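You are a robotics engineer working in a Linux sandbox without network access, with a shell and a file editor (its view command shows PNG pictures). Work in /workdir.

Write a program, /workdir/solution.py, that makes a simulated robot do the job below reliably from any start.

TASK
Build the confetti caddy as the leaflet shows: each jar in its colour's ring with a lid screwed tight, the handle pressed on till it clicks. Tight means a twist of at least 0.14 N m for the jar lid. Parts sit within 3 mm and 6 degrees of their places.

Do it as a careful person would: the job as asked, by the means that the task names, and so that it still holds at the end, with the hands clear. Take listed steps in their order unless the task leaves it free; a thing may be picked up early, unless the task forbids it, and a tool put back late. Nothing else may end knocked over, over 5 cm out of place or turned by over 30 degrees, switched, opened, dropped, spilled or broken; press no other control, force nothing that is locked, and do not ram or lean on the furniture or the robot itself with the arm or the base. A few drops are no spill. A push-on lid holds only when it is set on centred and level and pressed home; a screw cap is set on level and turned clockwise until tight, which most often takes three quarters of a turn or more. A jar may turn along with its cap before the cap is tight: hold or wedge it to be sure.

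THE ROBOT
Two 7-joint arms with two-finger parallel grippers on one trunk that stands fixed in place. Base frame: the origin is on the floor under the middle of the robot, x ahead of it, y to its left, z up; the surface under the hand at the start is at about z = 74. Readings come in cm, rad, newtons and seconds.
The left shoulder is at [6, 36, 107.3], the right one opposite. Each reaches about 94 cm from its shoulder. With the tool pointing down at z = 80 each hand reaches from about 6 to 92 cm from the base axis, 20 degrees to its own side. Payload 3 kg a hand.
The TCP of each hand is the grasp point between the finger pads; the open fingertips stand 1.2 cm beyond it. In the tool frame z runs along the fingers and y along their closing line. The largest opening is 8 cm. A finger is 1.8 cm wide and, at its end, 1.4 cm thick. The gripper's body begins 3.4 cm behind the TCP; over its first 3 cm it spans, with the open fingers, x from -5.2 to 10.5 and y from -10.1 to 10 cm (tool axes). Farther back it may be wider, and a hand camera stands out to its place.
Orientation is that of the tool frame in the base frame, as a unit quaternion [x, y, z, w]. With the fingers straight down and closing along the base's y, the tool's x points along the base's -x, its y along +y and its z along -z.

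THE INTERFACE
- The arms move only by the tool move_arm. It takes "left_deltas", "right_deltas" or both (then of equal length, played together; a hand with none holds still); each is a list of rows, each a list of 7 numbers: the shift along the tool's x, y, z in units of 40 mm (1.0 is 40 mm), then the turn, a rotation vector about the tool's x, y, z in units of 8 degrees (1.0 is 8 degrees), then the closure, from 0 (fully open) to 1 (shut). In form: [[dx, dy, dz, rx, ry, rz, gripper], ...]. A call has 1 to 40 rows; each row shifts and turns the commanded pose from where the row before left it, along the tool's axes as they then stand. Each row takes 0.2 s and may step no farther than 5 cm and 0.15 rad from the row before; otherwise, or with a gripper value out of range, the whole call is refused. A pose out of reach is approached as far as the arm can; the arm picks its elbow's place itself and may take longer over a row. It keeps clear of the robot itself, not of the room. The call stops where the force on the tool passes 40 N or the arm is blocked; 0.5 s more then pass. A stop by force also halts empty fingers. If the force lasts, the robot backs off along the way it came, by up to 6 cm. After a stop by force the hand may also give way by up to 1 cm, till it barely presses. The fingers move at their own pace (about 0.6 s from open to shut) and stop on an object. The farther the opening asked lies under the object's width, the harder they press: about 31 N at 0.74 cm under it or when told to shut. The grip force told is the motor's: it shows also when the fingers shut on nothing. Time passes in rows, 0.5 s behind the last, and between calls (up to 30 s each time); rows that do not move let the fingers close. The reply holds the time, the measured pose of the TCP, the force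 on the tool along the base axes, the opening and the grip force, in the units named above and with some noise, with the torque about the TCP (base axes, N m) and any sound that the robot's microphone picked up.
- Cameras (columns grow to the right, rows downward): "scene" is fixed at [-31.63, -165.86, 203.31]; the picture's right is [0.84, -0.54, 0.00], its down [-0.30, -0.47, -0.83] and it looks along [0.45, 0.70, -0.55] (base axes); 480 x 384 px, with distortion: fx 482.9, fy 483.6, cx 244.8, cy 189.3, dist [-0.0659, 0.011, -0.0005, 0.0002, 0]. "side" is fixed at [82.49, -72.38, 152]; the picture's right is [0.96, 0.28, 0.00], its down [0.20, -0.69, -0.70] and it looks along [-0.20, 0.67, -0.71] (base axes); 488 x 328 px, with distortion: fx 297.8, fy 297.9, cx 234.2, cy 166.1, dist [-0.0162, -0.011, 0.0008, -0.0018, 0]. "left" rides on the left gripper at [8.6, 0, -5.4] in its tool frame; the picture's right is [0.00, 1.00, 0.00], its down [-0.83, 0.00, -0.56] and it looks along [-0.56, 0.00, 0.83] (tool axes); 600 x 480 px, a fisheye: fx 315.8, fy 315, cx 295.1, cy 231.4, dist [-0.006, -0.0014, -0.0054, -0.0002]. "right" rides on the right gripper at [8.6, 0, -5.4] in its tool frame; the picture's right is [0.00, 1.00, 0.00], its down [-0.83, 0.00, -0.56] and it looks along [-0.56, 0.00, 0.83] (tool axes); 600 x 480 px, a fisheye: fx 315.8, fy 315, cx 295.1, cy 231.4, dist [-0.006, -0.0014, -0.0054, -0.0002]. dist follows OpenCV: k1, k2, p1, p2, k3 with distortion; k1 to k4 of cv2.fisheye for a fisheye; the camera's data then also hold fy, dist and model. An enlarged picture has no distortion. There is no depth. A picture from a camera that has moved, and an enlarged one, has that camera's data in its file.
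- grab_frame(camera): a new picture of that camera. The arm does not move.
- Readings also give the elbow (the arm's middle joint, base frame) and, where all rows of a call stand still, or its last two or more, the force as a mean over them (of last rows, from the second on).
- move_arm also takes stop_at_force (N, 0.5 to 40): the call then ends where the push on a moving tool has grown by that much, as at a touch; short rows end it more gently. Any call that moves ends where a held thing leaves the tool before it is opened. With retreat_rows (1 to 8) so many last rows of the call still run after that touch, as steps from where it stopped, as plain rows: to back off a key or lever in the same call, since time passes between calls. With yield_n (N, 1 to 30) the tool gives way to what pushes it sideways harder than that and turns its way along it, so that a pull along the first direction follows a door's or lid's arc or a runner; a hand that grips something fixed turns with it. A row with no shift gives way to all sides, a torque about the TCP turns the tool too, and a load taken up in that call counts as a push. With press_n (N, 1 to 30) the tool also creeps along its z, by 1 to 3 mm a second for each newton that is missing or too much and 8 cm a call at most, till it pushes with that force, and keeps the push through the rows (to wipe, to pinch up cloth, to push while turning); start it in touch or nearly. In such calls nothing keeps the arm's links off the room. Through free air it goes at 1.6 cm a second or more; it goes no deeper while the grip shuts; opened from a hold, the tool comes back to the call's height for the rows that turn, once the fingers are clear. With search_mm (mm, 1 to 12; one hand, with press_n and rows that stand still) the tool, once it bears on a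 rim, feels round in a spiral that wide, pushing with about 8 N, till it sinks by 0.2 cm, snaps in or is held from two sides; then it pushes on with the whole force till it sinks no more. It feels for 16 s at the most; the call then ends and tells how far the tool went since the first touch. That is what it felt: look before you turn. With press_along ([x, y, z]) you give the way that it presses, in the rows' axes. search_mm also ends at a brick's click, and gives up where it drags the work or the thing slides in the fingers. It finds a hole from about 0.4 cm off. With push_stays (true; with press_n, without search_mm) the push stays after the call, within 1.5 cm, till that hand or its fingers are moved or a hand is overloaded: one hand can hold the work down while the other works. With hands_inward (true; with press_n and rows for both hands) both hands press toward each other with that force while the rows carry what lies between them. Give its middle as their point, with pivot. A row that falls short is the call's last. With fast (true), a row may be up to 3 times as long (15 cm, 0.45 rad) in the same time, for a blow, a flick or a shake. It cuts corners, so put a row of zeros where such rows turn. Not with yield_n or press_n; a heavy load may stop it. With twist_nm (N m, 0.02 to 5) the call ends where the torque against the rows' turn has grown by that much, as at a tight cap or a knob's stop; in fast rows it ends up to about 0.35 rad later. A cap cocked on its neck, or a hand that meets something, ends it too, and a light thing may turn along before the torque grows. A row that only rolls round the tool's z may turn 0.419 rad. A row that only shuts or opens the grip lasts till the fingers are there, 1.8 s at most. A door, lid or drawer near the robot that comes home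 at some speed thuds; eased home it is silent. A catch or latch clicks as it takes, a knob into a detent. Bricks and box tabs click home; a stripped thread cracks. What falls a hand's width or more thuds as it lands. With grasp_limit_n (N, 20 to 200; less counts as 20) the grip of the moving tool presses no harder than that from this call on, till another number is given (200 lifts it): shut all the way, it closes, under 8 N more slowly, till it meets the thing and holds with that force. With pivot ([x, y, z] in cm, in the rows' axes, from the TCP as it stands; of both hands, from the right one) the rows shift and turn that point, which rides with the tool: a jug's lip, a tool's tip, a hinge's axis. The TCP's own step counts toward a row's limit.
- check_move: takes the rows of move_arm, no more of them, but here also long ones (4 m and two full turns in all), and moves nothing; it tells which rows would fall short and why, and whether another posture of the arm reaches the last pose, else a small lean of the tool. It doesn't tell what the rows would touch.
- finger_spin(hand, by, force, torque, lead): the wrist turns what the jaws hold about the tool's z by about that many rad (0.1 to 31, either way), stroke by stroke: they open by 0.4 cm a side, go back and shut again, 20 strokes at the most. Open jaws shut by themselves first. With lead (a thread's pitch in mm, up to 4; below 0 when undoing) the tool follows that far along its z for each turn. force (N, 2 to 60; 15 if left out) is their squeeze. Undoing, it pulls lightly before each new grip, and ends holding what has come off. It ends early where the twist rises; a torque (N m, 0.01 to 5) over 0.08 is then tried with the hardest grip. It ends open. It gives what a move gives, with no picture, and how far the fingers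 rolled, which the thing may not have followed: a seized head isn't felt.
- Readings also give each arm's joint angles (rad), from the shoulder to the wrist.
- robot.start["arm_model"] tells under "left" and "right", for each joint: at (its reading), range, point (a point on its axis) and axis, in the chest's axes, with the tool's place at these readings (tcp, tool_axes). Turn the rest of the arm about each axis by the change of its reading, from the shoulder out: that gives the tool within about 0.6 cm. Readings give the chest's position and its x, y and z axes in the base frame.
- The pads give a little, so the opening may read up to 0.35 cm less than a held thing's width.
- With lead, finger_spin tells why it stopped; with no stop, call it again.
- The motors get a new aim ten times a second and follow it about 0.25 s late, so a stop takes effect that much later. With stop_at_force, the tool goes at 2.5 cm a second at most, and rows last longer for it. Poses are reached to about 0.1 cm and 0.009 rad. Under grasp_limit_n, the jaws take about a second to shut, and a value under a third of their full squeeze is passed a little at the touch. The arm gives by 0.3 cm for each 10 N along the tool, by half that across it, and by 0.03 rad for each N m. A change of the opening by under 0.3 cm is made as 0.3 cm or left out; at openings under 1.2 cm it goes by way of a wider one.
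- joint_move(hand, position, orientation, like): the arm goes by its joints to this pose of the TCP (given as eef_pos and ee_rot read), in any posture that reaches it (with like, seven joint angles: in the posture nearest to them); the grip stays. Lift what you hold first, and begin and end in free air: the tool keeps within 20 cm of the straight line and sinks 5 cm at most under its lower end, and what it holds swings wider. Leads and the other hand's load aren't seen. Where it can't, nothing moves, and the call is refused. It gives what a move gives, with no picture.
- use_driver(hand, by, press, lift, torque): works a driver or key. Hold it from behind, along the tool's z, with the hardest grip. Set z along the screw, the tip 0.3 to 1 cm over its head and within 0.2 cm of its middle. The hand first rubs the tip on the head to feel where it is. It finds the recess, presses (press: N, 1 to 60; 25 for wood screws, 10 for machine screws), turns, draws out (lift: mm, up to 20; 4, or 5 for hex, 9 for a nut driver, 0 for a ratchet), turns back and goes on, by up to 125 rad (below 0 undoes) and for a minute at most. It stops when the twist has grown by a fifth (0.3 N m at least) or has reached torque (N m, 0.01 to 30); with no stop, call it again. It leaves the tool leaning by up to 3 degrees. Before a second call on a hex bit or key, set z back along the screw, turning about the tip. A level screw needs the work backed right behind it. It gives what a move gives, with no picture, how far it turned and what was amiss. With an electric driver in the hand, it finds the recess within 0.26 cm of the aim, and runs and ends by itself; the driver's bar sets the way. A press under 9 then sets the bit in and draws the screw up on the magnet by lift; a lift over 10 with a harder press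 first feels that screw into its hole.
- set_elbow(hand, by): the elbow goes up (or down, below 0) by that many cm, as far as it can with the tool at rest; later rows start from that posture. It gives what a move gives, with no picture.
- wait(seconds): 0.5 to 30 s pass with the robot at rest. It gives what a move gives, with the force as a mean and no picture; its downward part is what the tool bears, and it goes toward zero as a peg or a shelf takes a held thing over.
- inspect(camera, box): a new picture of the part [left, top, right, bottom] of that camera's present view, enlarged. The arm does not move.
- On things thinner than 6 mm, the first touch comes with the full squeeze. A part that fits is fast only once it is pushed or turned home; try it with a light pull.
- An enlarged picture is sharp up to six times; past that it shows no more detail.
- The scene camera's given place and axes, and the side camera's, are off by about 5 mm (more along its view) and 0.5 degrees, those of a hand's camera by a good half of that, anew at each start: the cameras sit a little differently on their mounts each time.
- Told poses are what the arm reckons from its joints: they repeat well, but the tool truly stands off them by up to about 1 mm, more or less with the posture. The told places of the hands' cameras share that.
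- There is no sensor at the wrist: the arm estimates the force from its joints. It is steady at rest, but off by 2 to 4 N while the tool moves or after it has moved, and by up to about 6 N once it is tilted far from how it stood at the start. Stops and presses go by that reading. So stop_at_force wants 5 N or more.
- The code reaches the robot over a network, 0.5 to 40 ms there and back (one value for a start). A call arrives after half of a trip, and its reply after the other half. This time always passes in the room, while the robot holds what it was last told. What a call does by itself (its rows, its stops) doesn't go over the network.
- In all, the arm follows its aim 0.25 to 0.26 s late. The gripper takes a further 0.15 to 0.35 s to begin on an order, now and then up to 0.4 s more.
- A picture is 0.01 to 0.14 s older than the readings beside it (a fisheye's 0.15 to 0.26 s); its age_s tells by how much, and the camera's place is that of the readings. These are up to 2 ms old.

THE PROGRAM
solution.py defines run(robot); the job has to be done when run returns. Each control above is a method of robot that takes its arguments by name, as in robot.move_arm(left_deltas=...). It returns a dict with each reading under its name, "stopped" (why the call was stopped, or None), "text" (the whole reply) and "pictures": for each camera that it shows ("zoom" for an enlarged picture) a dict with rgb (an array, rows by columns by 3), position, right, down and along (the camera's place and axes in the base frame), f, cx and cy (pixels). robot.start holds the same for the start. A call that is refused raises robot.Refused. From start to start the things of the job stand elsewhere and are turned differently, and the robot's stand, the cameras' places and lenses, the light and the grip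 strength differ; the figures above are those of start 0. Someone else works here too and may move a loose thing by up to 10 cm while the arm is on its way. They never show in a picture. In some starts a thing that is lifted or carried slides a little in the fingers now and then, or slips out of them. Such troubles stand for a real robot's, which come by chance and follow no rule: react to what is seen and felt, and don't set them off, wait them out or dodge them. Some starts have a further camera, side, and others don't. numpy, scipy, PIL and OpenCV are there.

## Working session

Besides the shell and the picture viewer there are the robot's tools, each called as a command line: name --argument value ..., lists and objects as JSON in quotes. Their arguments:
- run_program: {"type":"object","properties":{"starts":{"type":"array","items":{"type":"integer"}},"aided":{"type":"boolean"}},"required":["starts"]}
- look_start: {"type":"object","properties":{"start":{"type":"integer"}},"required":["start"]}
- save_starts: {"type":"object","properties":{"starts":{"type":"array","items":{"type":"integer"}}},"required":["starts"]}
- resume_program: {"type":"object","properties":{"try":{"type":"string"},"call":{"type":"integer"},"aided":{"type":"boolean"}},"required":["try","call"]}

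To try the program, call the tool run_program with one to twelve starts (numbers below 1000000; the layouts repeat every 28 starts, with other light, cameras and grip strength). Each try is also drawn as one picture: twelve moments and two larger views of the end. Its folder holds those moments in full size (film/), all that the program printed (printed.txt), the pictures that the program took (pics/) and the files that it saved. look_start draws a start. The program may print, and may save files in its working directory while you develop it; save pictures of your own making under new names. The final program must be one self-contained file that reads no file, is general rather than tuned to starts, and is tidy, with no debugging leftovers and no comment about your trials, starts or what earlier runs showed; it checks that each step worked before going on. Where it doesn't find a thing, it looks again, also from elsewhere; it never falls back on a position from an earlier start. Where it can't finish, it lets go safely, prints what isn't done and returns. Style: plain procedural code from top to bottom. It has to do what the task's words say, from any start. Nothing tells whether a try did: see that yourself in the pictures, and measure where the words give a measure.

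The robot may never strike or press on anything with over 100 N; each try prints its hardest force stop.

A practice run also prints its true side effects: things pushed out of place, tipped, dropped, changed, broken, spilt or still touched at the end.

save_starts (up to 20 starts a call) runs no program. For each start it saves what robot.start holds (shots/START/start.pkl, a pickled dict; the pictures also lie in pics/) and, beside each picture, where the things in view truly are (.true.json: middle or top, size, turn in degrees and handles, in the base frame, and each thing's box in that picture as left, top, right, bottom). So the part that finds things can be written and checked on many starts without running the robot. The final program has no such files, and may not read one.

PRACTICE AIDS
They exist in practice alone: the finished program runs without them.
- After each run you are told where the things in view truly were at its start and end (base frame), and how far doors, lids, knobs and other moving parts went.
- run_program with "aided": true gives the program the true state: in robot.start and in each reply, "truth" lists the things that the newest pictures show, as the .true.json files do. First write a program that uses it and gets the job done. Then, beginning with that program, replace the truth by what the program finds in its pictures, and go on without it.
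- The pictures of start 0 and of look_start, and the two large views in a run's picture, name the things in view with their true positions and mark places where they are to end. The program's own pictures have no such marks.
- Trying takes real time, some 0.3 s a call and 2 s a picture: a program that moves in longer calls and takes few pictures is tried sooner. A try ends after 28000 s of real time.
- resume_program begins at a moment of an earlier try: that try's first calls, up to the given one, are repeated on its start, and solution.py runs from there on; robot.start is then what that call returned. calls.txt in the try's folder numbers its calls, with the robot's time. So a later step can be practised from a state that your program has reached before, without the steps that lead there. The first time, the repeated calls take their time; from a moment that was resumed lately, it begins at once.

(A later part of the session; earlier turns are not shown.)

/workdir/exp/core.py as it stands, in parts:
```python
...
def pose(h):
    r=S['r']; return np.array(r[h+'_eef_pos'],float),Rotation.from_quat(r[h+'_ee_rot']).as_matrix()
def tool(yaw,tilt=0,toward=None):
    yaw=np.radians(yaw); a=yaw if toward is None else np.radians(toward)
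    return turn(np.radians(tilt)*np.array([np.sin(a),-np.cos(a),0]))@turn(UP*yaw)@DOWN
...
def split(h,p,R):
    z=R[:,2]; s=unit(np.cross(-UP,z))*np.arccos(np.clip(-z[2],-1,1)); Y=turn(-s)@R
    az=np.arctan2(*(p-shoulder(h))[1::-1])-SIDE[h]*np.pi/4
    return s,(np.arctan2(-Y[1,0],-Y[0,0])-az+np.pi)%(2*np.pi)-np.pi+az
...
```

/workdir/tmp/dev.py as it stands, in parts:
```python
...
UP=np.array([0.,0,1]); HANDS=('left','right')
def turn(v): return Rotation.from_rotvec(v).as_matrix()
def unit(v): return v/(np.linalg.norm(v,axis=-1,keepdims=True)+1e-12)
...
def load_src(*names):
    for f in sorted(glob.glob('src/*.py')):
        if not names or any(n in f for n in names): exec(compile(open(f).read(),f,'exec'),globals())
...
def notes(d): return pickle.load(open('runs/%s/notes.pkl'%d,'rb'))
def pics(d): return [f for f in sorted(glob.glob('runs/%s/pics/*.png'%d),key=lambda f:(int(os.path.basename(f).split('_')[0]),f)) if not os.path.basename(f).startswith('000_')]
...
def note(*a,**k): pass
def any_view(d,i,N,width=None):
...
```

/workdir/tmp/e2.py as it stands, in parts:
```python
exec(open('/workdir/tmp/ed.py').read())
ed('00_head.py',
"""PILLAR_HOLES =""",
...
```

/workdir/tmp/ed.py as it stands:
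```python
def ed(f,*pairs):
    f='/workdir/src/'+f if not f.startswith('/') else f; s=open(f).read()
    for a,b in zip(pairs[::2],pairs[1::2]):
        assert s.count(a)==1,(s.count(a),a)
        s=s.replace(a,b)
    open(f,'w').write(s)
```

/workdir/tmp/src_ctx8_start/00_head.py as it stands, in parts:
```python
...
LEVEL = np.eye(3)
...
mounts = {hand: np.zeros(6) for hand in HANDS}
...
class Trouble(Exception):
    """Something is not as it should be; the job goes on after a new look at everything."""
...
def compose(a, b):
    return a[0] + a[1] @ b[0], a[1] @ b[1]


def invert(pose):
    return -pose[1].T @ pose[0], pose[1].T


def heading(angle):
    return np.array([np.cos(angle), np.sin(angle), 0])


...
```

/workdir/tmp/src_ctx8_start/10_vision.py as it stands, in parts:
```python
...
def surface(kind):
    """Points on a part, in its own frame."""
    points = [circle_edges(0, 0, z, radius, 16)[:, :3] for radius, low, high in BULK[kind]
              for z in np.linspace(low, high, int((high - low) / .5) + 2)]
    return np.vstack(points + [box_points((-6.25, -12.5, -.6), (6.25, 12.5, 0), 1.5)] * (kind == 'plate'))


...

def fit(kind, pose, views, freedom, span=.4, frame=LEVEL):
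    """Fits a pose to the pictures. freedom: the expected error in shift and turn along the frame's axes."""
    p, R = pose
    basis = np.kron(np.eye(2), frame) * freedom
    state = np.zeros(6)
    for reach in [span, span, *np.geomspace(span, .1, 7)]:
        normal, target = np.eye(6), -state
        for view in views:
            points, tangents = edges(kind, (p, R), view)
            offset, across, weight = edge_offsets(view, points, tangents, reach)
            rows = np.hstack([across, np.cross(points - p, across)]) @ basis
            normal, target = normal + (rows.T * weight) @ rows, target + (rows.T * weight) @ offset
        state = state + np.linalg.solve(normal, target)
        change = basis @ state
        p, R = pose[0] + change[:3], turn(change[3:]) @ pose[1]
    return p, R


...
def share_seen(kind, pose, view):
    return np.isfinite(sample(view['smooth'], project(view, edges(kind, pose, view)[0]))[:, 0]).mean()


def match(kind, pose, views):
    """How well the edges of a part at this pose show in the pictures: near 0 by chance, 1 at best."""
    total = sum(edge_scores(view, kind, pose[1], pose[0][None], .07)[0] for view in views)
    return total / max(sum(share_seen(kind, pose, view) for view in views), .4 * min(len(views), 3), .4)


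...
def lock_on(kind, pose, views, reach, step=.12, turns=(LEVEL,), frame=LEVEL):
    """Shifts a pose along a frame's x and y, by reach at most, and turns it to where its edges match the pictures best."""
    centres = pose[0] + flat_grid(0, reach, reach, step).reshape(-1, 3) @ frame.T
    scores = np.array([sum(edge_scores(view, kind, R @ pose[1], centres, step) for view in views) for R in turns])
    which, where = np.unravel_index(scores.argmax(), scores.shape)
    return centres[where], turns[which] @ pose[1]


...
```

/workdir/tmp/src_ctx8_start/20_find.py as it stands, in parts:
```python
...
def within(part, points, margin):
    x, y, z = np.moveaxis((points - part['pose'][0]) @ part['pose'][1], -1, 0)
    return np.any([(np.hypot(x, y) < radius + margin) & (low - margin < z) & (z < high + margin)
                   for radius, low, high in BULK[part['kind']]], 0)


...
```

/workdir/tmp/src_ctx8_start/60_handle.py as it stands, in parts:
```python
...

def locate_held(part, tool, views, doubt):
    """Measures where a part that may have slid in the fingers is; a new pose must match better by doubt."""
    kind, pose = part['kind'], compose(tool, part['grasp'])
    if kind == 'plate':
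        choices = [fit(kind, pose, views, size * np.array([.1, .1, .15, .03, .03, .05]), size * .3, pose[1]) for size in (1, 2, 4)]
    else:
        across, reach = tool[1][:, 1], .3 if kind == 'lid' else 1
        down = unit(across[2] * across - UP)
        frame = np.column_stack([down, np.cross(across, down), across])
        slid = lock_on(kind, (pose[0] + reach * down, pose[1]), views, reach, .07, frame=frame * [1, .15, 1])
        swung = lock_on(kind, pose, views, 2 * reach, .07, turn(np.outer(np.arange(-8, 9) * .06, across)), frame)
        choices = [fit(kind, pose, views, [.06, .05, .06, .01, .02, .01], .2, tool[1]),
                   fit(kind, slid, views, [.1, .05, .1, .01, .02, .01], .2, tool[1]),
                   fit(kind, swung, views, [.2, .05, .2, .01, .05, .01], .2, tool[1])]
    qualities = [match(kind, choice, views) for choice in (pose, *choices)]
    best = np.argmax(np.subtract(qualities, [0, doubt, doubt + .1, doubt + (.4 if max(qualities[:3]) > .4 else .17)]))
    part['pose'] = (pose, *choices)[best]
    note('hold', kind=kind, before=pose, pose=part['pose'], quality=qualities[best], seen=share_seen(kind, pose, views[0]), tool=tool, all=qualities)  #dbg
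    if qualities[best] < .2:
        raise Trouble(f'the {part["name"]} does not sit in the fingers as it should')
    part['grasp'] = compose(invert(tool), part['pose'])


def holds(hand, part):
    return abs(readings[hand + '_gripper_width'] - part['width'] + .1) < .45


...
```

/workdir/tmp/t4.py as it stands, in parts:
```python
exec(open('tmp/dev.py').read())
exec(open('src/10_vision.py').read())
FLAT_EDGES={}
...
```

```bash
cd /workdir && cat tmp/slips.py && python tmp/slips.py 025 026 027 028 029 030 031 032 2>&1 | cut -c1-260
```

```text
import sys,glob,pickle,numpy as np,re
np.set_printoptions(precision=1,suppress=True,linewidth=200)
for pre in sys.argv[1:]:
  for f in sorted(glob.glob('runs/%s_start*/notes.pkl'%pre)):
    N=pickle.load(open(f,'rb')); lifts=0; out=[]
    for i,n in enumerate(N):
        if n['tag']=='way': w=n
        if n['tag']=='move' and n['options'].get('stop_at_force')==20: lifts+=1; t0=n['time']; p0=list(n['tools'].values())[0][0]
        if n['tag']=='move' and 'left the tool' in (n['stopped'] or ''):
            p=list(n['tools'].values())[0][0]; s=[m for m in N[i:] if m['tag']=='survey'][:1]
            out.append('\n   c%d lift %d %s t%.0f (+%.0f s) from %s at %s %s %s'%(n['call'],lifts,w['name'],n['time'],n['time']-t0,p0,p,re.findall('heard.*',n['text']),[(q['name'],q['pose'][0].round(1).tolist(),round(q['pose'][1][2,2],2)) for q in s[0]['parts'] if q['name']==w['name'] and not q['seat']] if s else ''))
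    print(f[5:-10],'lifts',lifts,*out)
025_start0 lifts 1
025_start7 lifts 13
026_start0 lifts 0
026_start13 lifts 0
026_start7 lifts 0
027_start7 lifts 33
028_start0 lifts 3
028_start5 lifts 6
028_start7 lifts 6
029_start0 lifts 2
029_start5 lifts 3
029_start7 lifts 3
030_start0 lifts 17 
   c122 lift 4 pillar t245 (+5 s) from [65.9 38.7 84.6] at [68.8 16.2 84.6] [] [('pillar', [67.7, 15.7, 75.6], np.float64(0.02))] 
   c281 lift 11 gold jar t552 (+2 s) from [ 64.4 -23.   89.8] at [ 60.8 -23.   92. ] [] [('gold jar', [64.3, -23.0, 79.2], np.float64(1.0))]
030_start1 lifts 0
030_start4 lifts 18 
   c122 lift 4 pillar t210 (+4 s) from [70.8 33.9 84.5] at [73.2 16.2 84.6] [] [('pillar', [76.3, 18.7, 76.1], np.float64(0.36))]
030_start6 lifts 27
030_start8 lifts 29
030_start9 lifts 0
031_start1 lifts 12
031_start10 lifts 30
031_start11 lifts 28
031_start12 lifts 3
031_start2 lifts 31
031_start3 lifts 5
031_start5 lifts 5 
   c137 lift 5 pillar t230 (+5 s) from [70.9 38.6 84.5] at [73.1 24.4 84.6] [] [('pillar', [76.9, 27.5, 75.6], np.float64(0.01))]
031_start9 lifts 18 
   c426 lift 18 lid t827 (+0 s) from [77.3 -5.6 88.6] at [77.3 -5.6 88.6] [] [('lid', [66.2, -36.9, 75.4], np.float64(1.0)), ('lid', [58.9, -39.0, 75.4], np.float64(1.0)), ('lid', [53.1, -30.4, 75.1], np.float64(0.95)), ('lid', [95.2, -16.3, 75.3], np.float64(
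032_start1 lifts 27
032_start10 lifts 30 
   c724 lift 28 handle t1516 (+0 s) from [ 45.9 -21.5  79.2] at [ 45.9 -21.5  79.2] [] [('handle', [43.7, -19.5, 76.1], np.float64(0.07))]
032_start12 lifts 14
032_start13 lifts 27
032_start14 lifts 27
032_start15 lifts 28 
   c396 lift 17 lid t720 (+2 s) from [ 62.4 -35.2  82.3] at [ 63.3 -31.9  89.6] ['heard: thud'] [('lid', [53.5, -31.8, 75.6], np.float64(1.0)), ('lid', [63.2, -33.1, 75.6], np.float64(1.0)), ('lid', [48.1, -23.4, 75.3], np.float64(0.93)), ('lid', [48.4, -11.5,
032_start16 lifts 30 
   c555 lift 23 lid t1108 (+6 s) from [ 57.8 -51.5  82.1] at [ 59.7 -27.2  89.3] ['heard: thud'] [('lid', [59.4, -28.9, 75.4], np.float64(1.0))]
032_start9 lifts 31 
   c138 lift 5 pillar t226 (+2 s) from [66.  38.9 84.7] at [67.2 28.7 84.6] [] [('pillar', [66.9, 31.6, 77.5], np.float64(1.0))] 
   c715 lift 28 handle t1446 (+4 s) from [55.6 -0.1 82.6] at [58.4 -7.8 84.2] [] [('handle', [64.9, -9.3, 76.1], np.float64(0.07))]
```

```bash
cd /workdir && cat tmp/ed.py && cat tmp/a10.py && cat > tmp/b2.py <<'E'
# collect the in-hand measurements of runs as a test set
exec(open('tmp/dev.py').read()); load_src('00','10','20')
out=[]
for d in sorted(glob.glob('runs/03[012]_start*')):
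    d=d[5:]
    try: N=notes(d); m=[n for n in N if n['tag']=='survey'][0]['mounts']
    except Exception: continue
    mounts.update(m); P=pics(d)
    for j,n in enumerate(N):
        if n['tag']=='hold' and n['kind']!='plate':
            nxt=next((k for k in N[j+1:] if k['tag'] in('hold','touch','trouble')),dict(tag=''))
            T=[np.array(c) for nm,c,*_ in n.get('truth') or [] if c is not None and n['kind'].split()[-1] in nm and ('lid' in nm)==(n['kind']=='lid')]
            c=min(T,key=lambda c:np.linalg.norm(c-n['before'][0])) if T else None
            tilt=[t for nm,cc,y,t in n.get('truth') or [] if c is not None and cc is not None and np.allclose(cc,c)]
            out.append(dict(run=d,pic=n['picture'],call=n['call'],kind=n['kind'],before=n['before'],pose=n['pose'],tool=n['tool'],quality=n['quality'],all=n['all'],truth=c if c is not None and np.linalg.norm(c-n['before'][0])<3 else None,tilt=tilt,left=nxt.get('left') if nxt['tag']=='touch' and nxt['name'] else None))
pickle.dump(out,open('tmp/holds.pkl','wb')); print(len(out))
import collections; print(collections.Counter(o['kind'] for o in out))
E
python tmp/b2.py; nproc; free -g | head -2
```

```text
def ed(f,*pairs):
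    f='/workdir/src/'+f if not f.startswith('/') else f; s=open(f).read()
    for a,b in zip(pairs[::2],pairs[1::2]):
        assert s.count(a)==1,(s.count(a),a)
        s=s.replace(a,b)
    open(f,'w').write(s)
exec(open('tmp/dev.py').read()); load_src('00','10','20','30','40','50','60','70')
for d,k,name in [('031_start1',1,'blue jar'),('031_start10',1,'blue jar'),('031_start12',1,'pillar'),('031_start3',2,'pillar'),('031_start5',1,'pillar')]:
    n,views=replay_survey(d,k); part=[p for p in parts if p['name']==name and not p['seat']][0]
    near=best_views(views,scene['stand'][0],6); scene['stand']=fit('stand',lock_on('stand',scene['stand'],near,1,.15,turn(np.arange(-8,9)[:,None]*.03*UP)),near,[.2,.2,0,0,0,.03]); print('stand',scene['stand'][0],scene['stand'][1][1,0],match('stand',scene['stand'],near))
    print(d,part['pose'][0]-scene['mat'][0],part['pose'][1][:,2]); t=time.time()
    T=tight_grasps(part); print('   tight %.1f s'%(time.time()-t)); why(part,part['pose'],3,T); t=time.time()
    w=plan(part,[seat_for('blue jar' if 'jar' in name else 'pillar 4')]); print('  ',way_text(w),'%.1f s'%(time.time()-t))
1068
Counter({'closed jar': 396, 'jar': 209, 'pillar': 168, 'lid': 166, 'handle': 65, 'scoop': 41, 'pen': 23})
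2
               total        used        free      shared  buff/cache   available
Mem:               3           0           3           0           0           3
```

```bash
cd /workdir && python - <<'E'
exec(open('tmp/ed.py').read())
ed('10_vision.py','''def fit(kind, pose, views, freedom, span=.4, frame=LEVEL):
    """Fits a pose to the pictures. freedom: the expected error in shift and turn along the frame's axes."""
    p, R = pose
    basis = np.kron(np.eye(2), frame) * freedom
    state = np.zeros(6)
''','''def fit(kind, pose, views, freedom, span=.4, frame=LEVEL, pivot=None):
    """Fits a pose to the pictures. freedom: the expected error in shift and in turn about a pivot, along the frame's axes."""
    (p, R), pivot = pose, pose[0] if pivot is None else pivot
    basis = np.kron(np.eye(2), frame) * freedom
    state = change = np.zeros(6)
''','np.cross(points - p, across)','np.cross(points - pivot - change[:3], across)',
'        p, R = pose[0] + change[:3], turn(change[3:]) @ pose[1]\n','        p, R = turned(pose, change[3:], pivot)\n        p = p + change[:3]\n')
ed('00_head.py','''def heading(angle):''','''def turned(pose, vector, pivot):
    return pivot + turn(vector) @ (pose[0] - pivot), turn(vector) @ pose[1]


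def heading(angle):''')
s=open('src/60_handle.py').read()
a=s.index("        across, reach = tool[1][:, 1]"); b=s.index("    qualities = [match")
s=s[:a]+'''        across, reach, pads = tool[1][:, 1], .3 if kind == 'lid' else 1, tool[0] + np.outer([.25, -.4, .9], tool[1][:, 2])
        down = unit(across[2] * across - UP)
        frame = np.column_stack([down, np.cross(across, down), across])
        best = lambda poses: max(poses, key=lambda pose: match(kind, pose, views) * within(dict(part, pose=pose), pads, 0).any())
        shifted = lambda pose, width: lock_on(kind, (pose[0] + .8 * reach * down, pose[1]), views, reach, .07, frame=frame * [1, width, 1])
        leant = best(turned(pose, a * np.cross(across, pose[1][:, 2]), pads[0]) for a in np.linspace(-.06, .06, 11))
        swung = best(shifted(turned(leant, a * across, pads[0]), .5) for a in np.linspace(-.48, .48, 17))
        choices = [fit(kind, start, views, [shift, .05, shift, .015, swivel, .015], .2, tool[1], pads[0])
                   for start, shift, swivel in ((leant, .06, .02), (shifted(leant, .15), .1, .02), (swung, .15, .05))]
'''+s[b:]
s=s.replace("    best = np.argmax(np.subtract(qualities","    chosen = np.argmax(np.subtract(qualities").replace("(pose, *choices)[best]","(pose, *choices)[chosen]").replace("qualities[best]","qualities[chosen]")
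open('src/60_handle.py','w').write(s)
E
cat > tmp/b3.py <<'E'
exec(open('tmp/dev.py').read()); load_src('00','10','20','30','40','50','60')
import multiprocessing as mp
H=pickle.load(open('tmp/holds.pkl','rb'))
def job(o):
    global NN,ND
    if globals().get('ND')!=o['run']: ND=o['run']; NN=notes(ND); mounts.update([n for n in NN if n['tag']=='survey'][0]['mounts'])
    v=any_view(o['run'],o['pic'],NN); part=dict(kind=o['kind'],name='x',grasp=compose(invert(o['tool']),o['before'])); got={}
    globals()['note']=lambda tag,**k: got.update(k); t=time.time()
    try: locate_held(part,o['tool'],[v],float(sys.argv[1]))
    except Trouble: pass
    return dict(o,new=got['pose'],newq=got['quality'],newall=got['all'],t=time.time()-t)
sel=[o for o in H if o['left'] is not None or min(o['all'][0],o['quality'])<.35]
with mp.Pool(2) as p: R=p.map(job,sel,20)
pickle.dump(R,open('tmp/holds_new.pkl','wb'))
E
cat > tmp/b4.py <<'E'
import pickle,numpy as np
np.set_printoptions(precision=2,suppress=True,linewidth=200)
R=pickle.load(open('tmp/holds_new.pkl','rb'))
LOW={'jar':4.3,'closed jar':4.3,'pillar':2.4,'lid':.7,'scoop':5.2,'pen':5.6,'handle':4}
for k in LOW:
    S=[o for o in R if o['kind']==k and o['truth'] is not None]
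    eo=np.array([o['pose'][0]-o['truth'] for o in S]); en=np.array([o['new'][0]-o['truth'] for o in S])
    print(k,len(S),'q %.3f -> %.3f'%(np.mean([o['quality'] for o in S]),np.mean([o['newq'] for o in S])),'rms',np.sqrt((eo**2).mean(0)),np.sqrt((en**2).mean(0)),'med',np.median(abs(eo),0),np.median(abs(en),0),'t %.2f'%np.mean([o['t'] for o in S]))
    for o in [o for o in R if o['kind']==k]:
        foot=lambda p:p[0]-LOW[k]*p[1][:,2]
        d=foot(o['new'])-foot(o['pose'])
        if np.linalg.norm(d)>.22 or (k=='closed jar' and (o['left'] or 0)>.5): print('    ',o['run'][1:],'c%d p%d'%(o['call'],o['pic']),'foot',d,'q %.2f>%.2f'%(o['quality'],o['newq']),np.array(o['newall']),'left',o['left'] and round(o['left'],1),*(['err',o['pose'][0]-o['truth'],o['new'][0]-o['truth']] if o['truth'] is not None else []))
E
time OMP_NUM_THREADS=1 python tmp/b3.py .08 && python tmp/b4.py
```

```text
jar 115 q 0.628 -> 0.630 rms [0.11 0.1  0.19] [0.15 0.11 0.13] med [0.06 0.07 0.1 ] [0.06 0.07 0.1 ] t 0.23
     30_start6 c269 p107 foot [ 0.06 -0.01  0.33] q 0.58>0.60 [0.16 0.38 0.6  0.63] left None err [ 0.26  0.05 -0.25] [0.06 0.05 0.09]
     32_start10 c258 p102 foot [-0.73 -0.54 -3.3 ] q 0.34>0.34 [-0.01  0.12  0.21  0.34] left None err [-0.61  0.39  1.39] [-1.25  0.55 -0.28]
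closed jar 111 q 0.618 -> 0.625 rms [0.19 0.22 0.26] [0.09 0.22 0.2 ] med [0.06 0.06 0.09] [0.06 0.07 0.09] t 0.22
     30_start0 c385 p146 foot [-0.04 -0.44 -0.33] q 0.67>0.55 [0.24 0.32 0.55 0.6 ] left None err [ 0.06 -0.11 -0.14] [ 0.   -0.38 -0.47]
     30_start0 c434 p158 foot [0.03 0.34 0.08] q 0.42>0.46 [0.28 0.46 0.5  0.65] left None err [-0.   -0.06 -0.35] [ 0.    0.1  -0.27]
     30_start4 c354 p134 foot [-0.59  0.14 -0.29] q 0.47>0.25 [0.25 0.28 0.41 0.46] left None err [ 0.05 -0.02 -0.48] [-0.33  0.08 -0.78]
     30_start4 c359 p136 foot [ 0.09  0.53 -0.47] q 0.54>0.41 [0.3  0.41 0.41 0.52] left None err [ 0.03 -0.09 -0.01] [-0.01  0.21 -0.48]
     30_start4 c411 p148 foot [-0.1   0.13  0.18] q 0.47>0.57 [0.26 0.47 0.57 0.66] left None err [-0.02 -0.01 -0.36] [ 0.   -0.02 -0.18]
     30_start8 c366 p140 foot [0.05 0.15 0.21] q 0.52>0.60 [0.32 0.48 0.6  0.67] left None err [ 0.11  0.04 -0.35] [ 0.1   0.02 -0.14]
     30_start8 c371 p142 foot [-0.03 -0.21 -0.17] q 0.72>0.65 [0.35 0.53 0.65 0.7 ] left None err [0.07 0.16 0.01] [ 0.02  0.04 -0.16]
     30_start8 c524 p187 foot [-0.19  0.24  0.34] q 0.52>0.70 [0.26 0.43 0.7  0.7 ] left 3.2 err [ 0.27 -0.14 -0.49] [ 0.03 -0.02 -0.15]
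     31_start10 c416 p162 foot [-0.09 -0.37 -0.02] q 0.74>0.58 [0.31 0.41 0.58 0.58] left None err [ 0.08  0.03 -0.09] [ 0.04 -0.12 -0.11]
     31_start11 c349 p136 foot [-0.09 -0.54  0.01] q 0.68>0.48 [0.28 0.48 0.52 0.58] left None err [ 0.07  0.04 -0.05] [-0.02 -0.22 -0.05]
     31_start11 c469 p167 foot [-0.16  0.29 -0.  ] q 0.54>0.71 [0.31 0.71 0.71 0.71] left 0.1 err [ 0.12 -0.26 -0.15] [ 0.05 -0.12 -0.16]
     31_start2 c393 p144 foot [ 0.04 -0.29 -0.  ] q 0.34>0.60 [0.25 0.6  0.6  0.6 ] left 0.1 err [-0.07  0.02  0.15] [-0.04 -0.12  0.14]
     31_start9 c370 p132 foot [ 0.24 -0.39  0.  ] q 0.43>0.56 [0.22 0.56 0.64 0.61] left None err [-0.11  0.01 -0.06] [-0.   -0.15 -0.05]
     31_start9 c372 p133 foot [-0.45 -0.23  0.01] q 0.73>0.52 [0.23 0.52 0.5  0.62] left None err [ 0.15 -0.17 -0.08] [-0.12 -0.25 -0.07]
     32_start1 c470 p163 foot [-0.16  0.16 -0.  ] q 0.61>0.75 [0.41 0.75 0.76 0.76] left 0.1 err [ 0.01 -0.05 -0.03] [-0.07  0.04 -0.04]
     32_start1 c573 p191 foot [-0.15  0.25 -0.03] q 0.64>0.75 [0.54 0.75 0.75 0.75] left 3.6 err [-0.03 -0.01  0.09] [-0.1   0.11  0.06]
     32_start1 c594 p193 foot [ 0. -0.  0.] q 0.37>0.37 [0.37 0.39 0.5  0.67] left 3.3 err [ 0.27  0.37 -0.25] [ 0.27  0.37 -0.25]
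     32_start1 c906 p353 foot [ 0.  0. -0.] q 0.37>0.37 [0.37 0.41 0.46 0.57] left 3.5 err [0.28 0.13 0.02] [0.28 0.13 0.02]
     32_start12 c445 p171 foot [0.06 0.41 1.65] q 0.49>0.63 [0.19 0.63 0.53 0.59] left 2.7 err [-1.75 -0.16 -1.91] [-0.09  0.13  0.01]
     32_start12 c466 p173 foot [0. 0. 0.] q 0.42>0.42 [0.42 0.26 0.33 0.01] left 0.9 err [-0.19  2.03 -1.25] [-0.19  2.03 -1.25]
     32_start14 c473 p170 foot [ 0.04 -0.22  0.11] q 0.54>0.55 [0.34 0.55 0.56 0.56] left None err [-0.13 -0.15  0.05] [-0.08 -0.3   0.15]
     32_start15 c308 p120 foot [0.08 0.28 0.24] q 0.67>0.71 [0.34 0.6  0.71 0.71] left None err [-0.1  -0.07 -0.23] [-0.06  0.06  0.01]
     32_start15 c359 p134 foot [ 0.08 -0.39  0.3 ] q 0.71>0.72 [0.31 0.72 0.76 0.76] left None err [-0.12  0.08 -0.11] [-0.1  -0.15  0.18]
     32_start15 c449 p164 foot [ 0.08 -0.37  0.28] q 0.67>0.70 [0.26 0.7  0.72 0.72] left None err [-0.07  0.02 -0.13] [-0.05 -0.2   0.15]
     32_start15 c499 p178 foot [ 0.12 -0.5   0.42] q 0.53>0.49 [0.26 0.49 0.53 0.53] left None err [-0.08  0.1  -0.25] [-0.03 -0.14  0.16]
     32_start15 c518 p181 foot [-0.04  0.07  0.22] q 0.60>0.70 [0.37 0.58 0.7  0.7 ] left -0.2 err [-0.02  0.06 -0.17] [-0.09  0.14  0.04]
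     32_start15 c550 p192 foot [-0.06 -0.2  -0.18] q 0.77>0.71 [0.3  0.46 0.71 0.3 ] left None err [-0.07 -0.11 -0.18] [-0.1  -0.22 -0.37]
     32_start15 c569 p195 foot [-0.06 -0.45  0.  ] q 0.52>0.78 [0.43 0.78 0.8  0.8 ] left 3.3 err [ 0.01  0.04 -0.15] [-0.03 -0.18 -0.15]
pillar 87 q 0.699 -> 0.682 rms [0.11 0.1  0.09] [0.12 0.12 0.13] med [0.07 0.05 0.05] [0.07 0.05 0.05] t 0.14
     31_start2 c81 p39 foot [ 0.07  0.17 -0.15] q 0.65>0.52 [0.25 0.36 0.52 0.57] left 0.1 err [-0.11 -0.16  0.15] [ 0.05 -0.06 -0.  ]
     32_start12 c254 p108 foot [ 0.06  0.12 -0.71] q 0.65>0.55 [0.23 0.45 0.55 0.68] left 1.1 err [-0.19 -0.05  0.1 ] [-0.17 -0.   -0.61]
     32_start13 c110 p53 foot [-0.05  0.31  0.38] q 0.59>0.65 [0.09 0.24 0.65 0.54] left None err [ 0.08 -0.29 -0.21] [-0.05  0.16  0.17]
     32_start9 c176 p75 foot [ 0.14 -0.24 -0.46] q 0.79>0.57 [0.24 0.29 0.39 0.57] left None err [ 0.16 -0.21 -0.16] [ 0.45 -0.76 -0.67]
lid 39 q 0.632 -> 0.637 rms [0.06 0.09 0.11] [0.07 0.09 0.11] med [0.05 0.06 0.07] [0.04 0.06 0.07] t 0.09
     30_start4 c454 p160 foot [ 0.02 -0.42  0.08] q 0.66>0.50 [0.09 0.23 0.33 0.5 ] left 0.2
scoop 10 q 0.877 -> 0.875 rms [0.06 0.1  0.07] [0.07 0.1  0.07] med [0.05 0.05 0.04] [0.05 0.06 0.05] t 0.19
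pen 11 q 0.838 -> 0.838 rms [0.1  0.12 0.07] [0.1  0.11 0.07] med [0.1  0.05 0.06] [0.1  0.05 0.06] t 0.16
handle 0 q nan -> nan rms nan nan med nan nan t nan
     30_start6 c722 p240 foot [ 0.15 -0.2  -0.28] q 1.02>0.98 [0.18 0.73 0.98 0.94] left None
     31_start9 c59 p32 foot [-0.51 -1.11 -0.59] q 0.52>0.65 [0.17 0.27 0.35 0.65] left None
     32_start16 c686 p229 foot [-0.1   0.11  0.39] q 0.63>0.58 [0.01 0.1  0.38 0.58] left None
real	0m46.660s
user	1m26.383s
sys	0m2.763s
numpy/_core/fromnumeric.py:3860: RuntimeWarning: Mean of empty slice.
  return _methods._mean(a, axis=axis, dtype=dtype,
numpy/_core/_methods.py:144: RuntimeWarning: invalid value encountered in scalar divide
  ret = ret.dtype.type(ret / rcount)
/workdir/tmp/b4.py:8: RuntimeWarning: Mean of empty slice.
  print(k,len(S),'q %.3f -> %.3f'%(np.mean([o['quality'] for o in S]),np.mean([o['newq'] for o in S])),'rms',np.sqrt((eo**2).mean(0)),np.sqrt((en**2).mean(0)),'med',np.median(abs(eo),0),np.median(abs(en),0),'t %.2f'%np.mean([o['t'] for o in S]))
```

```bash
cd /workdir && python - <<'E'
s=open('src/60_handle.py').read()
a=s.index("def locate_held"); b=s.index("def holds(")
s=s[:a]+'''def slipped_poses(part, pose, tool, views):
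    """Fits of a gripped part to the pictures, starting from where it may have slid, leant or swung to between the pads."""
    kind, across, pads = part['kind'], tool[1][:, 1], tool[0] + np.outer([.25, -.4, .9], tool[1][:, 2])
    if kind == 'plate':
        return [fit(kind, pose, views, size * np.array([.1, .1, .15, .03, .03, .05]), size * .3, pose[1]) for size in (1, 2, 4)]
    down, reach = unit(across[2] * across - UP), .3 if kind == 'lid' else 1
    frame = np.column_stack([down, np.cross(across, down) * .3, across])
    starts = []
    for swivel in 0, *np.outer([.03, .06, .11, .18, .26, .35, .45], [-1, 1]).ravel():
        leans = [turned(pose, swivel * across + a * np.cross(across, pose[1][:, 2]), pads[0]) for a in np.linspace(-.06, .06, 7)]
        slides = [lock_on(kind, (p + .7 * reach * down, R), views, reach, .07, frame=frame) for p, R in leans]
        starts.append(max(slides, key=lambda start: match(kind, start, views)))
    starts = pose, starts[0], *sorted(starts[1:], key=lambda start: -match(kind, start, views))[:3]
    fits = [fit(kind, start, views, [.08, .05, .08, .015, .025, .015], .2, tool[1], pads[0]) for start in starts]
    return [found for found in fits if within(dict(part, pose=found), pads, 0).any()]


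def locate_held(part, tool, views, doubt):
    """Measures where a part that may have slid in the fingers is; a new pose must match better by doubt, a far one by more."""
    kind, pose = part['kind'], compose(tool, part['grasp'])
    choices = pose, *slipped_poses(part, pose, tool, views)
    qualities = [match(kind, choice, views) for choice in choices]
    changes = np.array([np.linalg.norm(surface(kind) @ (R - pose[1]).T + p - pose[0], axis=1).max() for p, R in choices])
    best = np.argmax(qualities - doubt * (changes > 0) - .15 * changes)
    part['pose'] = choices[best]
    note('hold', kind=kind, before=pose, pose=part['pose'], quality=qualities[best], seen=share_seen(kind, pose, views[0]), tool=tool, all=qualities, choices=choices, changes=changes)  #dbg
    if qualities[best] < .2:
        raise Trouble(f'the {part["name"]} does not sit in the fingers as it should')
    part['grasp'] = compose(invert(tool), part['pose'])


'''+s[b:]
open('src/60_handle.py','w').write(s)
s=open('tmp/b3.py').read().replace("newall=got['all'],","newall=got['all'],choices=got['choices'],changes=got['changes'],").replace("if o['left'] is not None or min(o['all'][0],o['quality'])<.35","if o['left'] is not None or min(o['all'][0],o['quality'])<.45 or o['pic']%2")
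open('tmp/b3.py','w').write(s)
E
time OMP_NUM_THREADS=1 python tmp/b3.py .03 && cat > tmp/b5.py <<'E'
import pickle,numpy as np
np.set_printoptions(precision=2,suppress=True,linewidth=200)
R=[o for o in pickle.load(open('tmp/holds_new.pkl','rb')) if o['truth'] is not None and np.linalg.norm(o['before'][0]-o['truth'])<1.5]
def rep(name,f):
    s=name.ljust(26)
    for k in 'jar','closed jar','pillar','lid':
        e=np.array([f(o)[0]-o['truth'] for o in R if o['kind']==k]); n=np.linalg.norm(e,axis=1)
        s+=' | %s %d: %.3f >.3:%d >.5:%d'%(k[:3],len(e),np.sqrt((np.minimum(n,.6)**2).mean()),(n>.3).sum(),(n>.5).sum())
    print(s)
rep('before',lambda o:o['before']); rep('old',lambda o:o['pose'])
for doubt in -.03,.03,.08:
  for k in .05,.1,.15,.25,.4:
    rep('doubt %.2f k %.2f'%(doubt,k),lambda o:o['choices'][np.argmax(o['newall']-doubt*(o['changes']>0)-k*o['changes'])])
rep('oracle',lambda o:min(o['choices'],key=lambda c:np.linalg.norm(c[0]-o['truth'])))
print(np.mean([o['t'] for o in R]))
E
python tmp/b5.py
```

```text
before                     | jar 173: 0.201 >.3:11 >.5:1 | clo 238: 0.229 >.3:44 >.5:5 | pil 133: 0.169 >.3:7 >.5:1 | lid 71: 0.157 >.3:2 >.5:0
old                        | jar 173: 0.191 >.3:7 >.5:1 | clo 238: 0.214 >.3:33 >.5:5 | pil 133: 0.168 >.3:5 >.5:0 | lid 71: 0.156 >.3:2 >.5:0
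doubt -0.03 k 0.05         | jar 173: 0.194 >.3:10 >.5:1 | clo 238: 0.241 >.3:49 >.5:5 | pil 133: 0.248 >.3:27 >.5:5 | lid 71: 0.195 >.3:3 >.5:0
doubt -0.03 k 0.10         | jar 173: 0.191 >.3:8 >.5:1 | clo 238: 0.234 >.3:43 >.5:5 | pil 133: 0.226 >.3:21 >.5:3 | lid 71: 0.194 >.3:3 >.5:0
doubt -0.03 k 0.15         | jar 173: 0.185 >.3:4 >.5:1 | clo 238: 0.233 >.3:39 >.5:6 | pil 133: 0.207 >.3:14 >.5:2 | lid 71: 0.188 >.3:3 >.5:0
doubt -0.03 k 0.25         | jar 173: 0.184 >.3:2 >.5:1 | clo 238: 0.227 >.3:34 >.5:5 | pil 133: 0.186 >.3:7 >.5:1 | lid 71: 0.184 >.3:3 >.5:0
doubt -0.03 k 0.40         | jar 173: 0.186 >.3:3 >.5:1 | clo 238: 0.227 >.3:36 >.5:6 | pil 133: 0.183 >.3:6 >.5:1 | lid 71: 0.174 >.3:3 >.5:0
doubt 0.03 k 0.05          | jar 173: 0.186 >.3:4 >.5:1 | clo 238: 0.238 >.3:48 >.5:5 | pil 133: 0.236 >.3:23 >.5:5 | lid 71: 0.192 >.3:3 >.5:0
doubt 0.03 k 0.10          | jar 173: 0.186 >.3:4 >.5:1 | clo 238: 0.232 >.3:44 >.5:5 | pil 133: 0.218 >.3:19 >.5:3 | lid 71: 0.190 >.3:3 >.5:0
doubt 0.03 k 0.15          | jar 173: 0.185 >.3:2 >.5:1 | clo 238: 0.231 >.3:41 >.5:6 | pil 133: 0.202 >.3:13 >.5:2 | lid 71: 0.188 >.3:3 >.5:0
doubt 0.03 k 0.25          | jar 173: 0.186 >.3:3 >.5:1 | clo 238: 0.226 >.3:37 >.5:5 | pil 133: 0.181 >.3:7 >.5:1 | lid 71: 0.181 >.3:3 >.5:0
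doubt 0.03 k 0.40          | jar 173: 0.188 >.3:4 >.5:1 | clo 238: 0.225 >.3:37 >.5:6 | pil 133: 0.178 >.3:6 >.5:1 | lid 71: 0.167 >.3:3 >.5:0
doubt 0.08 k 0.05          | jar 173: 0.184 >.3:3 >.5:1 | clo 238: 0.236 >.3:47 >.5:5 | pil 133: 0.215 >.3:16 >.5:4 | lid 71: 0.185 >.3:3 >.5:0
doubt 0.08 k 0.10          | jar 173: 0.186 >.3:3 >.5:1 | clo 238: 0.232 >.3:44 >.5:6 | pil 133: 0.203 >.3:13 >.5:3 | lid 71: 0.184 >.3:3 >.5:0
doubt 0.08 k 0.15          | jar 173: 0.188 >.3:4 >.5:1 | clo 238: 0.232 >.3:41 >.5:6 | pil 133: 0.191 >.3:10 >.5:2 | lid 71: 0.180 >.3:3 >.5:0
doubt 0.08 k 0.25          | jar 173: 0.190 >.3:6 >.5:1 | clo 238: 0.232 >.3:40 >.5:6 | pil 133: 0.177 >.3:6 >.5:1 | lid 71: 0.166 >.3:3 >.5:0
doubt 0.08 k 0.40          | jar 173: 0.191 >.3:6 >.5:1 | clo 238: 0.224 >.3:36 >.5:7 | pil 133: 0.176 >.3:6 >.5:1 | lid 71: 0.160 >.3:2 >.5:0
oracle                     | jar 173: 0.145 >.3:1 >.5:1 | clo 238: 0.143 >.3:3 >.5:2 | pil 133: 0.141 >.3:3 >.5:1 | lid 71: 0.124 >.3:1 >.5:0
0.5919802454591707
real	3m47.981s
user	7m25.438s
sys	0m2.868s
```

```bash
cd /workdir && cat > tmp/b6.py <<'E'
import pickle,numpy as np
np.set_printoptions(precision=2,suppress=True,linewidth=200)
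R=[o for o in pickle.load(open('tmp/holds_new.pkl','rb')) if o['truth'] is not None and np.linalg.norm(o['before'][0]-o['truth'])<1.5]
pick=lambda doubt,k: lambda o:o['choices'][np.argmax(o['newall']-doubt*(o['changes']>0)-k*o['changes'])]
groups={'cj seat':lambda o:o['kind']=='closed jar' and o['left'] is not None,'cj high':lambda o:o['kind']=='closed jar' and o['before'][0][2]>94,'cj lift':lambda o:o['kind']=='closed jar' and o['left'] is None and o['before'][0][2]<94,'jar':lambda o:o['kind']=='jar','pil':lambda o:o['kind']=='pillar','lid':lambda o:o['kind']=='lid'}
for name,f in [('before',lambda o:o['before']),('old',lambda o:o['pose'])]+[('%.2f %.2f'%(d,k),pick(d,k)) for d in(-.03,.03,.08) for k in(.15,.3,.45)]:
    s=name.ljust(11)
    for g,t in groups.items():
        e=np.array([f(o)[0]-o['truth'] for o in R if t(o)]); e=e-np.median(e,0)*[1,1,0]; n=np.linalg.norm(e[:,:2],axis=1)
        s+=' |%s %d xy %.3f >.25:%d z %.2f/%.2f'%(g,len(e),np.sqrt((np.minimum(n,.6)**2).mean()),(n>.25).sum(),np.median(e[:,2]),np.std(e[:,2]))
    print(s)
for o in R:
    if o['kind']=='closed jar' and (o['left'] or 0)>.5:
        print(o['run'],o['call'],np.array(o['newall']),o['changes'],'foot',[(c[0]-4.3*c[1][:,2]-o['before'][0]+4.3*o['before'][1][:,2]).round(2).tolist() for c in o['choices'][1:4]])
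E
python tmp/b6.py
```

```text
before      |cj seat 81 xy 0.126 >.25:3 z 0.06/0.15 |cj high 141 xy 0.123 >.25:0 z 0.08/0.17 |cj lift 16 xy 0.174 >.25:3 z -0.06/0.40 |jar 173 xy 0.144 >.25:6 z -0.10/0.12 |pil 133 xy 0.142 >.25:7 z -0.04/0.11 |lid 71 xy 0.123 >.25:2 z 0.01/0.09
old         |cj seat 81 xy 0.144 >.25:5 z -0.02/0.24 |cj high 141 xy 0.128 >.25:2 z 0.06/0.15 |cj lift 16 xy 0.154 >.25:2 z -0.05/0.37 |jar 173 xy 0.138 >.25:5 z -0.09/0.15 |pil 133 xy 0.140 >.25:7 z -0.04/0.08 |lid 71 xy 0.121 >.25:4 z 0.01/0.09
-0.03 0.15  |cj seat 81 xy 0.123 >.25:1 z -0.00/0.12 |cj high 141 xy 0.173 >.25:18 z 0.13/0.14 |cj lift 16 xy 0.167 >.25:1 z -0.06/0.51 |jar 173 xy 0.133 >.25:4 z -0.09/0.10 |pil 133 xy 0.158 >.25:8 z -0.06/0.12 |lid 71 xy 0.146 >.25:4 z 0.04/0.11
-0.03 0.30  |cj seat 81 xy 0.115 >.25:0 z -0.02/0.11 |cj high 141 xy 0.166 >.25:15 z 0.13/0.14 |cj lift 16 xy 0.191 >.25:2 z -0.01/0.39 |jar 173 xy 0.134 >.25:5 z -0.09/0.10 |pil 133 xy 0.154 >.25:8 z -0.05/0.10 |lid 71 xy 0.138 >.25:4 z 0.04/0.11
-0.03 0.45  |cj seat 81 xy 0.127 >.25:2 z -0.02/0.10 |cj high 141 xy 0.161 >.25:12 z 0.11/0.15 |cj lift 16 xy 0.194 >.25:3 z 0.03/0.40 |jar 173 xy 0.135 >.25:4 z -0.09/0.10 |pil 133 xy 0.153 >.25:8 z -0.04/0.10 |lid 71 xy 0.133 >.25:4 z 0.04/0.10
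0.03 0.15   |cj seat 81 xy 0.123 >.25:1 z -0.02/0.12 |cj high 141 xy 0.171 >.25:18 z 0.13/0.14 |cj lift 16 xy 0.159 >.25:1 z -0.02/0.38 |jar 173 xy 0.136 >.25:6 z -0.09/0.10 |pil 133 xy 0.156 >.25:7 z -0.05/0.12 |lid 71 xy 0.147 >.25:4 z 0.04/0.11
0.03 0.30   |cj seat 81 xy 0.130 >.25:2 z -0.03/0.11 |cj high 141 xy 0.162 >.25:15 z 0.13/0.14 |cj lift 16 xy 0.186 >.25:3 z -0.02/0.40 |jar 173 xy 0.136 >.25:6 z -0.09/0.11 |pil 133 xy 0.150 >.25:7 z -0.05/0.10 |lid 71 xy 0.136 >.25:4 z 0.04/0.10
0.03 0.45   |cj seat 81 xy 0.125 >.25:2 z -0.01/0.11 |cj high 141 xy 0.149 >.25:10 z 0.09/0.15 |cj lift 16 xy 0.170 >.25:3 z -0.02/0.40 |jar 173 xy 0.137 >.25:6 z -0.09/0.11 |pil 133 xy 0.150 >.25:7 z -0.04/0.09 |lid 71 xy 0.129 >.25:4 z 0.03/0.10
0.08 0.15   |cj seat 81 xy 0.122 >.25:1 z -0.00/0.12 |cj high 141 xy 0.168 >.25:16 z 0.12/0.14 |cj lift 16 xy 0.157 >.25:1 z -0.02/0.39 |jar 173 xy 0.135 >.25:6 z -0.09/0.11 |pil 133 xy 0.151 >.25:6 z -0.05/0.11 |lid 71 xy 0.138 >.25:3 z 0.04/0.11
0.08 0.30   |cj seat 81 xy 0.128 >.25:2 z -0.02/0.12 |cj high 141 xy 0.159 >.25:14 z 0.12/0.15 |cj lift 16 xy 0.177 >.25:3 z -0.02/0.40 |jar 173 xy 0.136 >.25:6 z -0.09/0.11 |pil 133 xy 0.149 >.25:7 z -0.04/0.09 |lid 71 xy 0.127 >.25:3 z 0.03/0.10
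0.08 0.45   |cj seat 81 xy 0.127 >.25:2 z 0.01/0.13 |cj high 141 xy 0.144 >.25:8 z 0.09/0.16 |cj lift 16 xy 0.176 >.25:3 z -0.02/0.40 |jar 173 xy 0.139 >.25:6 z -0.09/0.11 |pil 133 xy 0.147 >.25:7 z -0.04/0.09 |lid 71 xy 0.124 >.25:2 z 0.03/0.09
030_start8 524 [0.26 0.28 0.69 0.69 0.67 0.5 ] [0.   0.09 0.64 0.71 0.56 0.7 ] foot [[-0.05, 0.07, -0.02], [-0.1, 0.36, -0.43], [-0.08, 0.36, -0.51]]
032_start1 573 [0.54 0.69 0.74 0.75 0.77 0.75] [0.   0.2  0.39 0.41 0.46 0.43] foot [[-0.11, 0.15, -0.07], [-0.18, 0.32, -0.08], [-0.17, 0.32, -0.12]]
032_start1 594 [0.37 0.4  0.7  0.72] [0.   0.27 1.26 1.16] foot [[0.04, -0.25, 0.03], [-0.82, -0.81, 0.22], [-0.73, -0.72, 0.31]]
032_start1 906 [0.37 0.41 0.58] [0.   0.13 0.64] foot [[0.08, 0.09, 0.01], [-0.51, -0.3, -0.01]]
032_start12 445 [0.19 0.42 0.53 0.61 0.6  0.58] [0.   0.24 0.71 0.7  0.73 1.16] foot [[-0.08, 0.19, -0.1], [-0.11, 0.46, -0.42], [-0.14, 0.44, -0.42]]
032_start15 569 [0.43 0.57 0.8  0.8  0.8  0.67] [0.   0.25 0.56 0.61 0.62 0.64] foot [[-0.12, -0.21, 0.03], [-0.11, -0.5, 0.13], [-0.13, -0.49, 0.26]]
```

```bash
cd /workdir && cat >> tmp/b6.py <<'E'
print()
ALL=pickle.load(open('tmp/holds.pkl','rb')); last={}
for a,b in zip(ALL,ALL[1:]):
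    last[b['run'],b['call']]='helper holds' if abs(b['tool'][1][2,2])<.5 else 'helper looks' if np.allclose(a['tool'][0],b['tool'][0],atol=.3) and a['run']==b['run'] else 'own'
for g in 'own','helper looks','helper holds':
  for name,f in [('before',lambda o:o['before']),('old',lambda o:o['pose'])]+[('%.2f %.2f'%(d,k),pick(d,k)) for d in(0,.08) for k in(.25,.5)]:
    S=[o for o in R if groups['cj high'](o) and last[o['run'],o['call']]==g]
    e=np.array([f(o)[0]-o['truth'] for o in S]); tl=np.array([np.degrees(np.arccos(min(1,f(o)[1][2,2])))-o['tilt'][0] for o in S])
    print(g,name,len(e),'mean',e.mean(0),'std',e.std(0),'tilt err %.1f %.1f'%(tl.mean(),tl.std()),'true tilt %.1f'%np.mean([o['tilt'][0] for o in S]))
E
python tmp/b6.py | tail -18
```

```text
own before 71 mean [-0.05 -0.01  0.08] std [0.09 0.08 0.16] tilt err -0.2 0.8 true tilt 0.4
own old 71 mean [-0.05 -0.01  0.08] std [0.09 0.08 0.16] tilt err -0.1 0.7 true tilt 0.4
own 0.00 0.25 71 mean [-0.05 -0.01  0.09] std [0.1  0.08 0.13] tilt err 0.1 0.6 true tilt 0.4
own 0.00 0.50 71 mean [-0.05 -0.01  0.09] std [0.1  0.08 0.15] tilt err -0.0 0.7 true tilt 0.4
own 0.08 0.25 71 mean [-0.05 -0.01  0.09] std [0.09 0.08 0.15] tilt err -0.1 0.7 true tilt 0.4
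own 0.08 0.50 71 mean [-0.05 -0.01  0.08] std [0.09 0.08 0.16] tilt err -0.1 0.7 true tilt 0.4
helper looks before 43 mean [-0.07 -0.03  0.11] std [0.08 0.1  0.18] tilt err -0.2 0.8 true tilt 0.6
helper looks old 43 mean [-0.   -0.04 -0.02] std [0.07 0.09 0.12] tilt err 0.3 0.6 true tilt 0.6
helper looks 0.00 0.25 43 mean [ 0.03 -0.07  0.08] std [0.07 0.14 0.11] tilt err 1.0 0.8 true tilt 0.6
helper looks 0.00 0.50 43 mean [ 0.02 -0.06  0.05] std [0.07 0.13 0.14] tilt err 0.8 1.0 true tilt 0.6
helper looks 0.08 0.25 43 mean [ 0.02 -0.07  0.08] std [0.07 0.14 0.11] tilt err 1.0 0.8 true tilt 0.6
helper looks 0.08 0.50 43 mean [ 0.   -0.03  0.06] std [0.08 0.12 0.15] tilt err 0.4 1.1 true tilt 0.6
helper holds before 27 mean [ 0.02 -0.06 -0.03] std [0.05 0.08 0.11] tilt err -0.4 0.8 true tilt 1.0
helper holds old 27 mean [ 0.03 -0.09  0.05] std [0.08 0.09 0.16] tilt err -0.2 0.8 true tilt 1.0
helper holds 0.00 0.25 27 mean [ 0.05 -0.13  0.21] std [0.1  0.17 0.13] tilt err 0.5 1.4 true tilt 1.0
helper holds 0.00 0.50 27 mean [ 0.04 -0.1   0.12] std [0.09 0.15 0.18] tilt err 0.1 1.0 true tilt 1.0
helper holds 0.08 0.25 27 mean [ 0.05 -0.13  0.21] std [0.1  0.17 0.13] tilt err 0.5 1.4 true tilt 1.0
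helper holds 0.08 0.50 27 mean [ 0.03 -0.09  0.08] std [0.08 0.13 0.19] tilt err -0.2 0.8 true tilt 1.0
```

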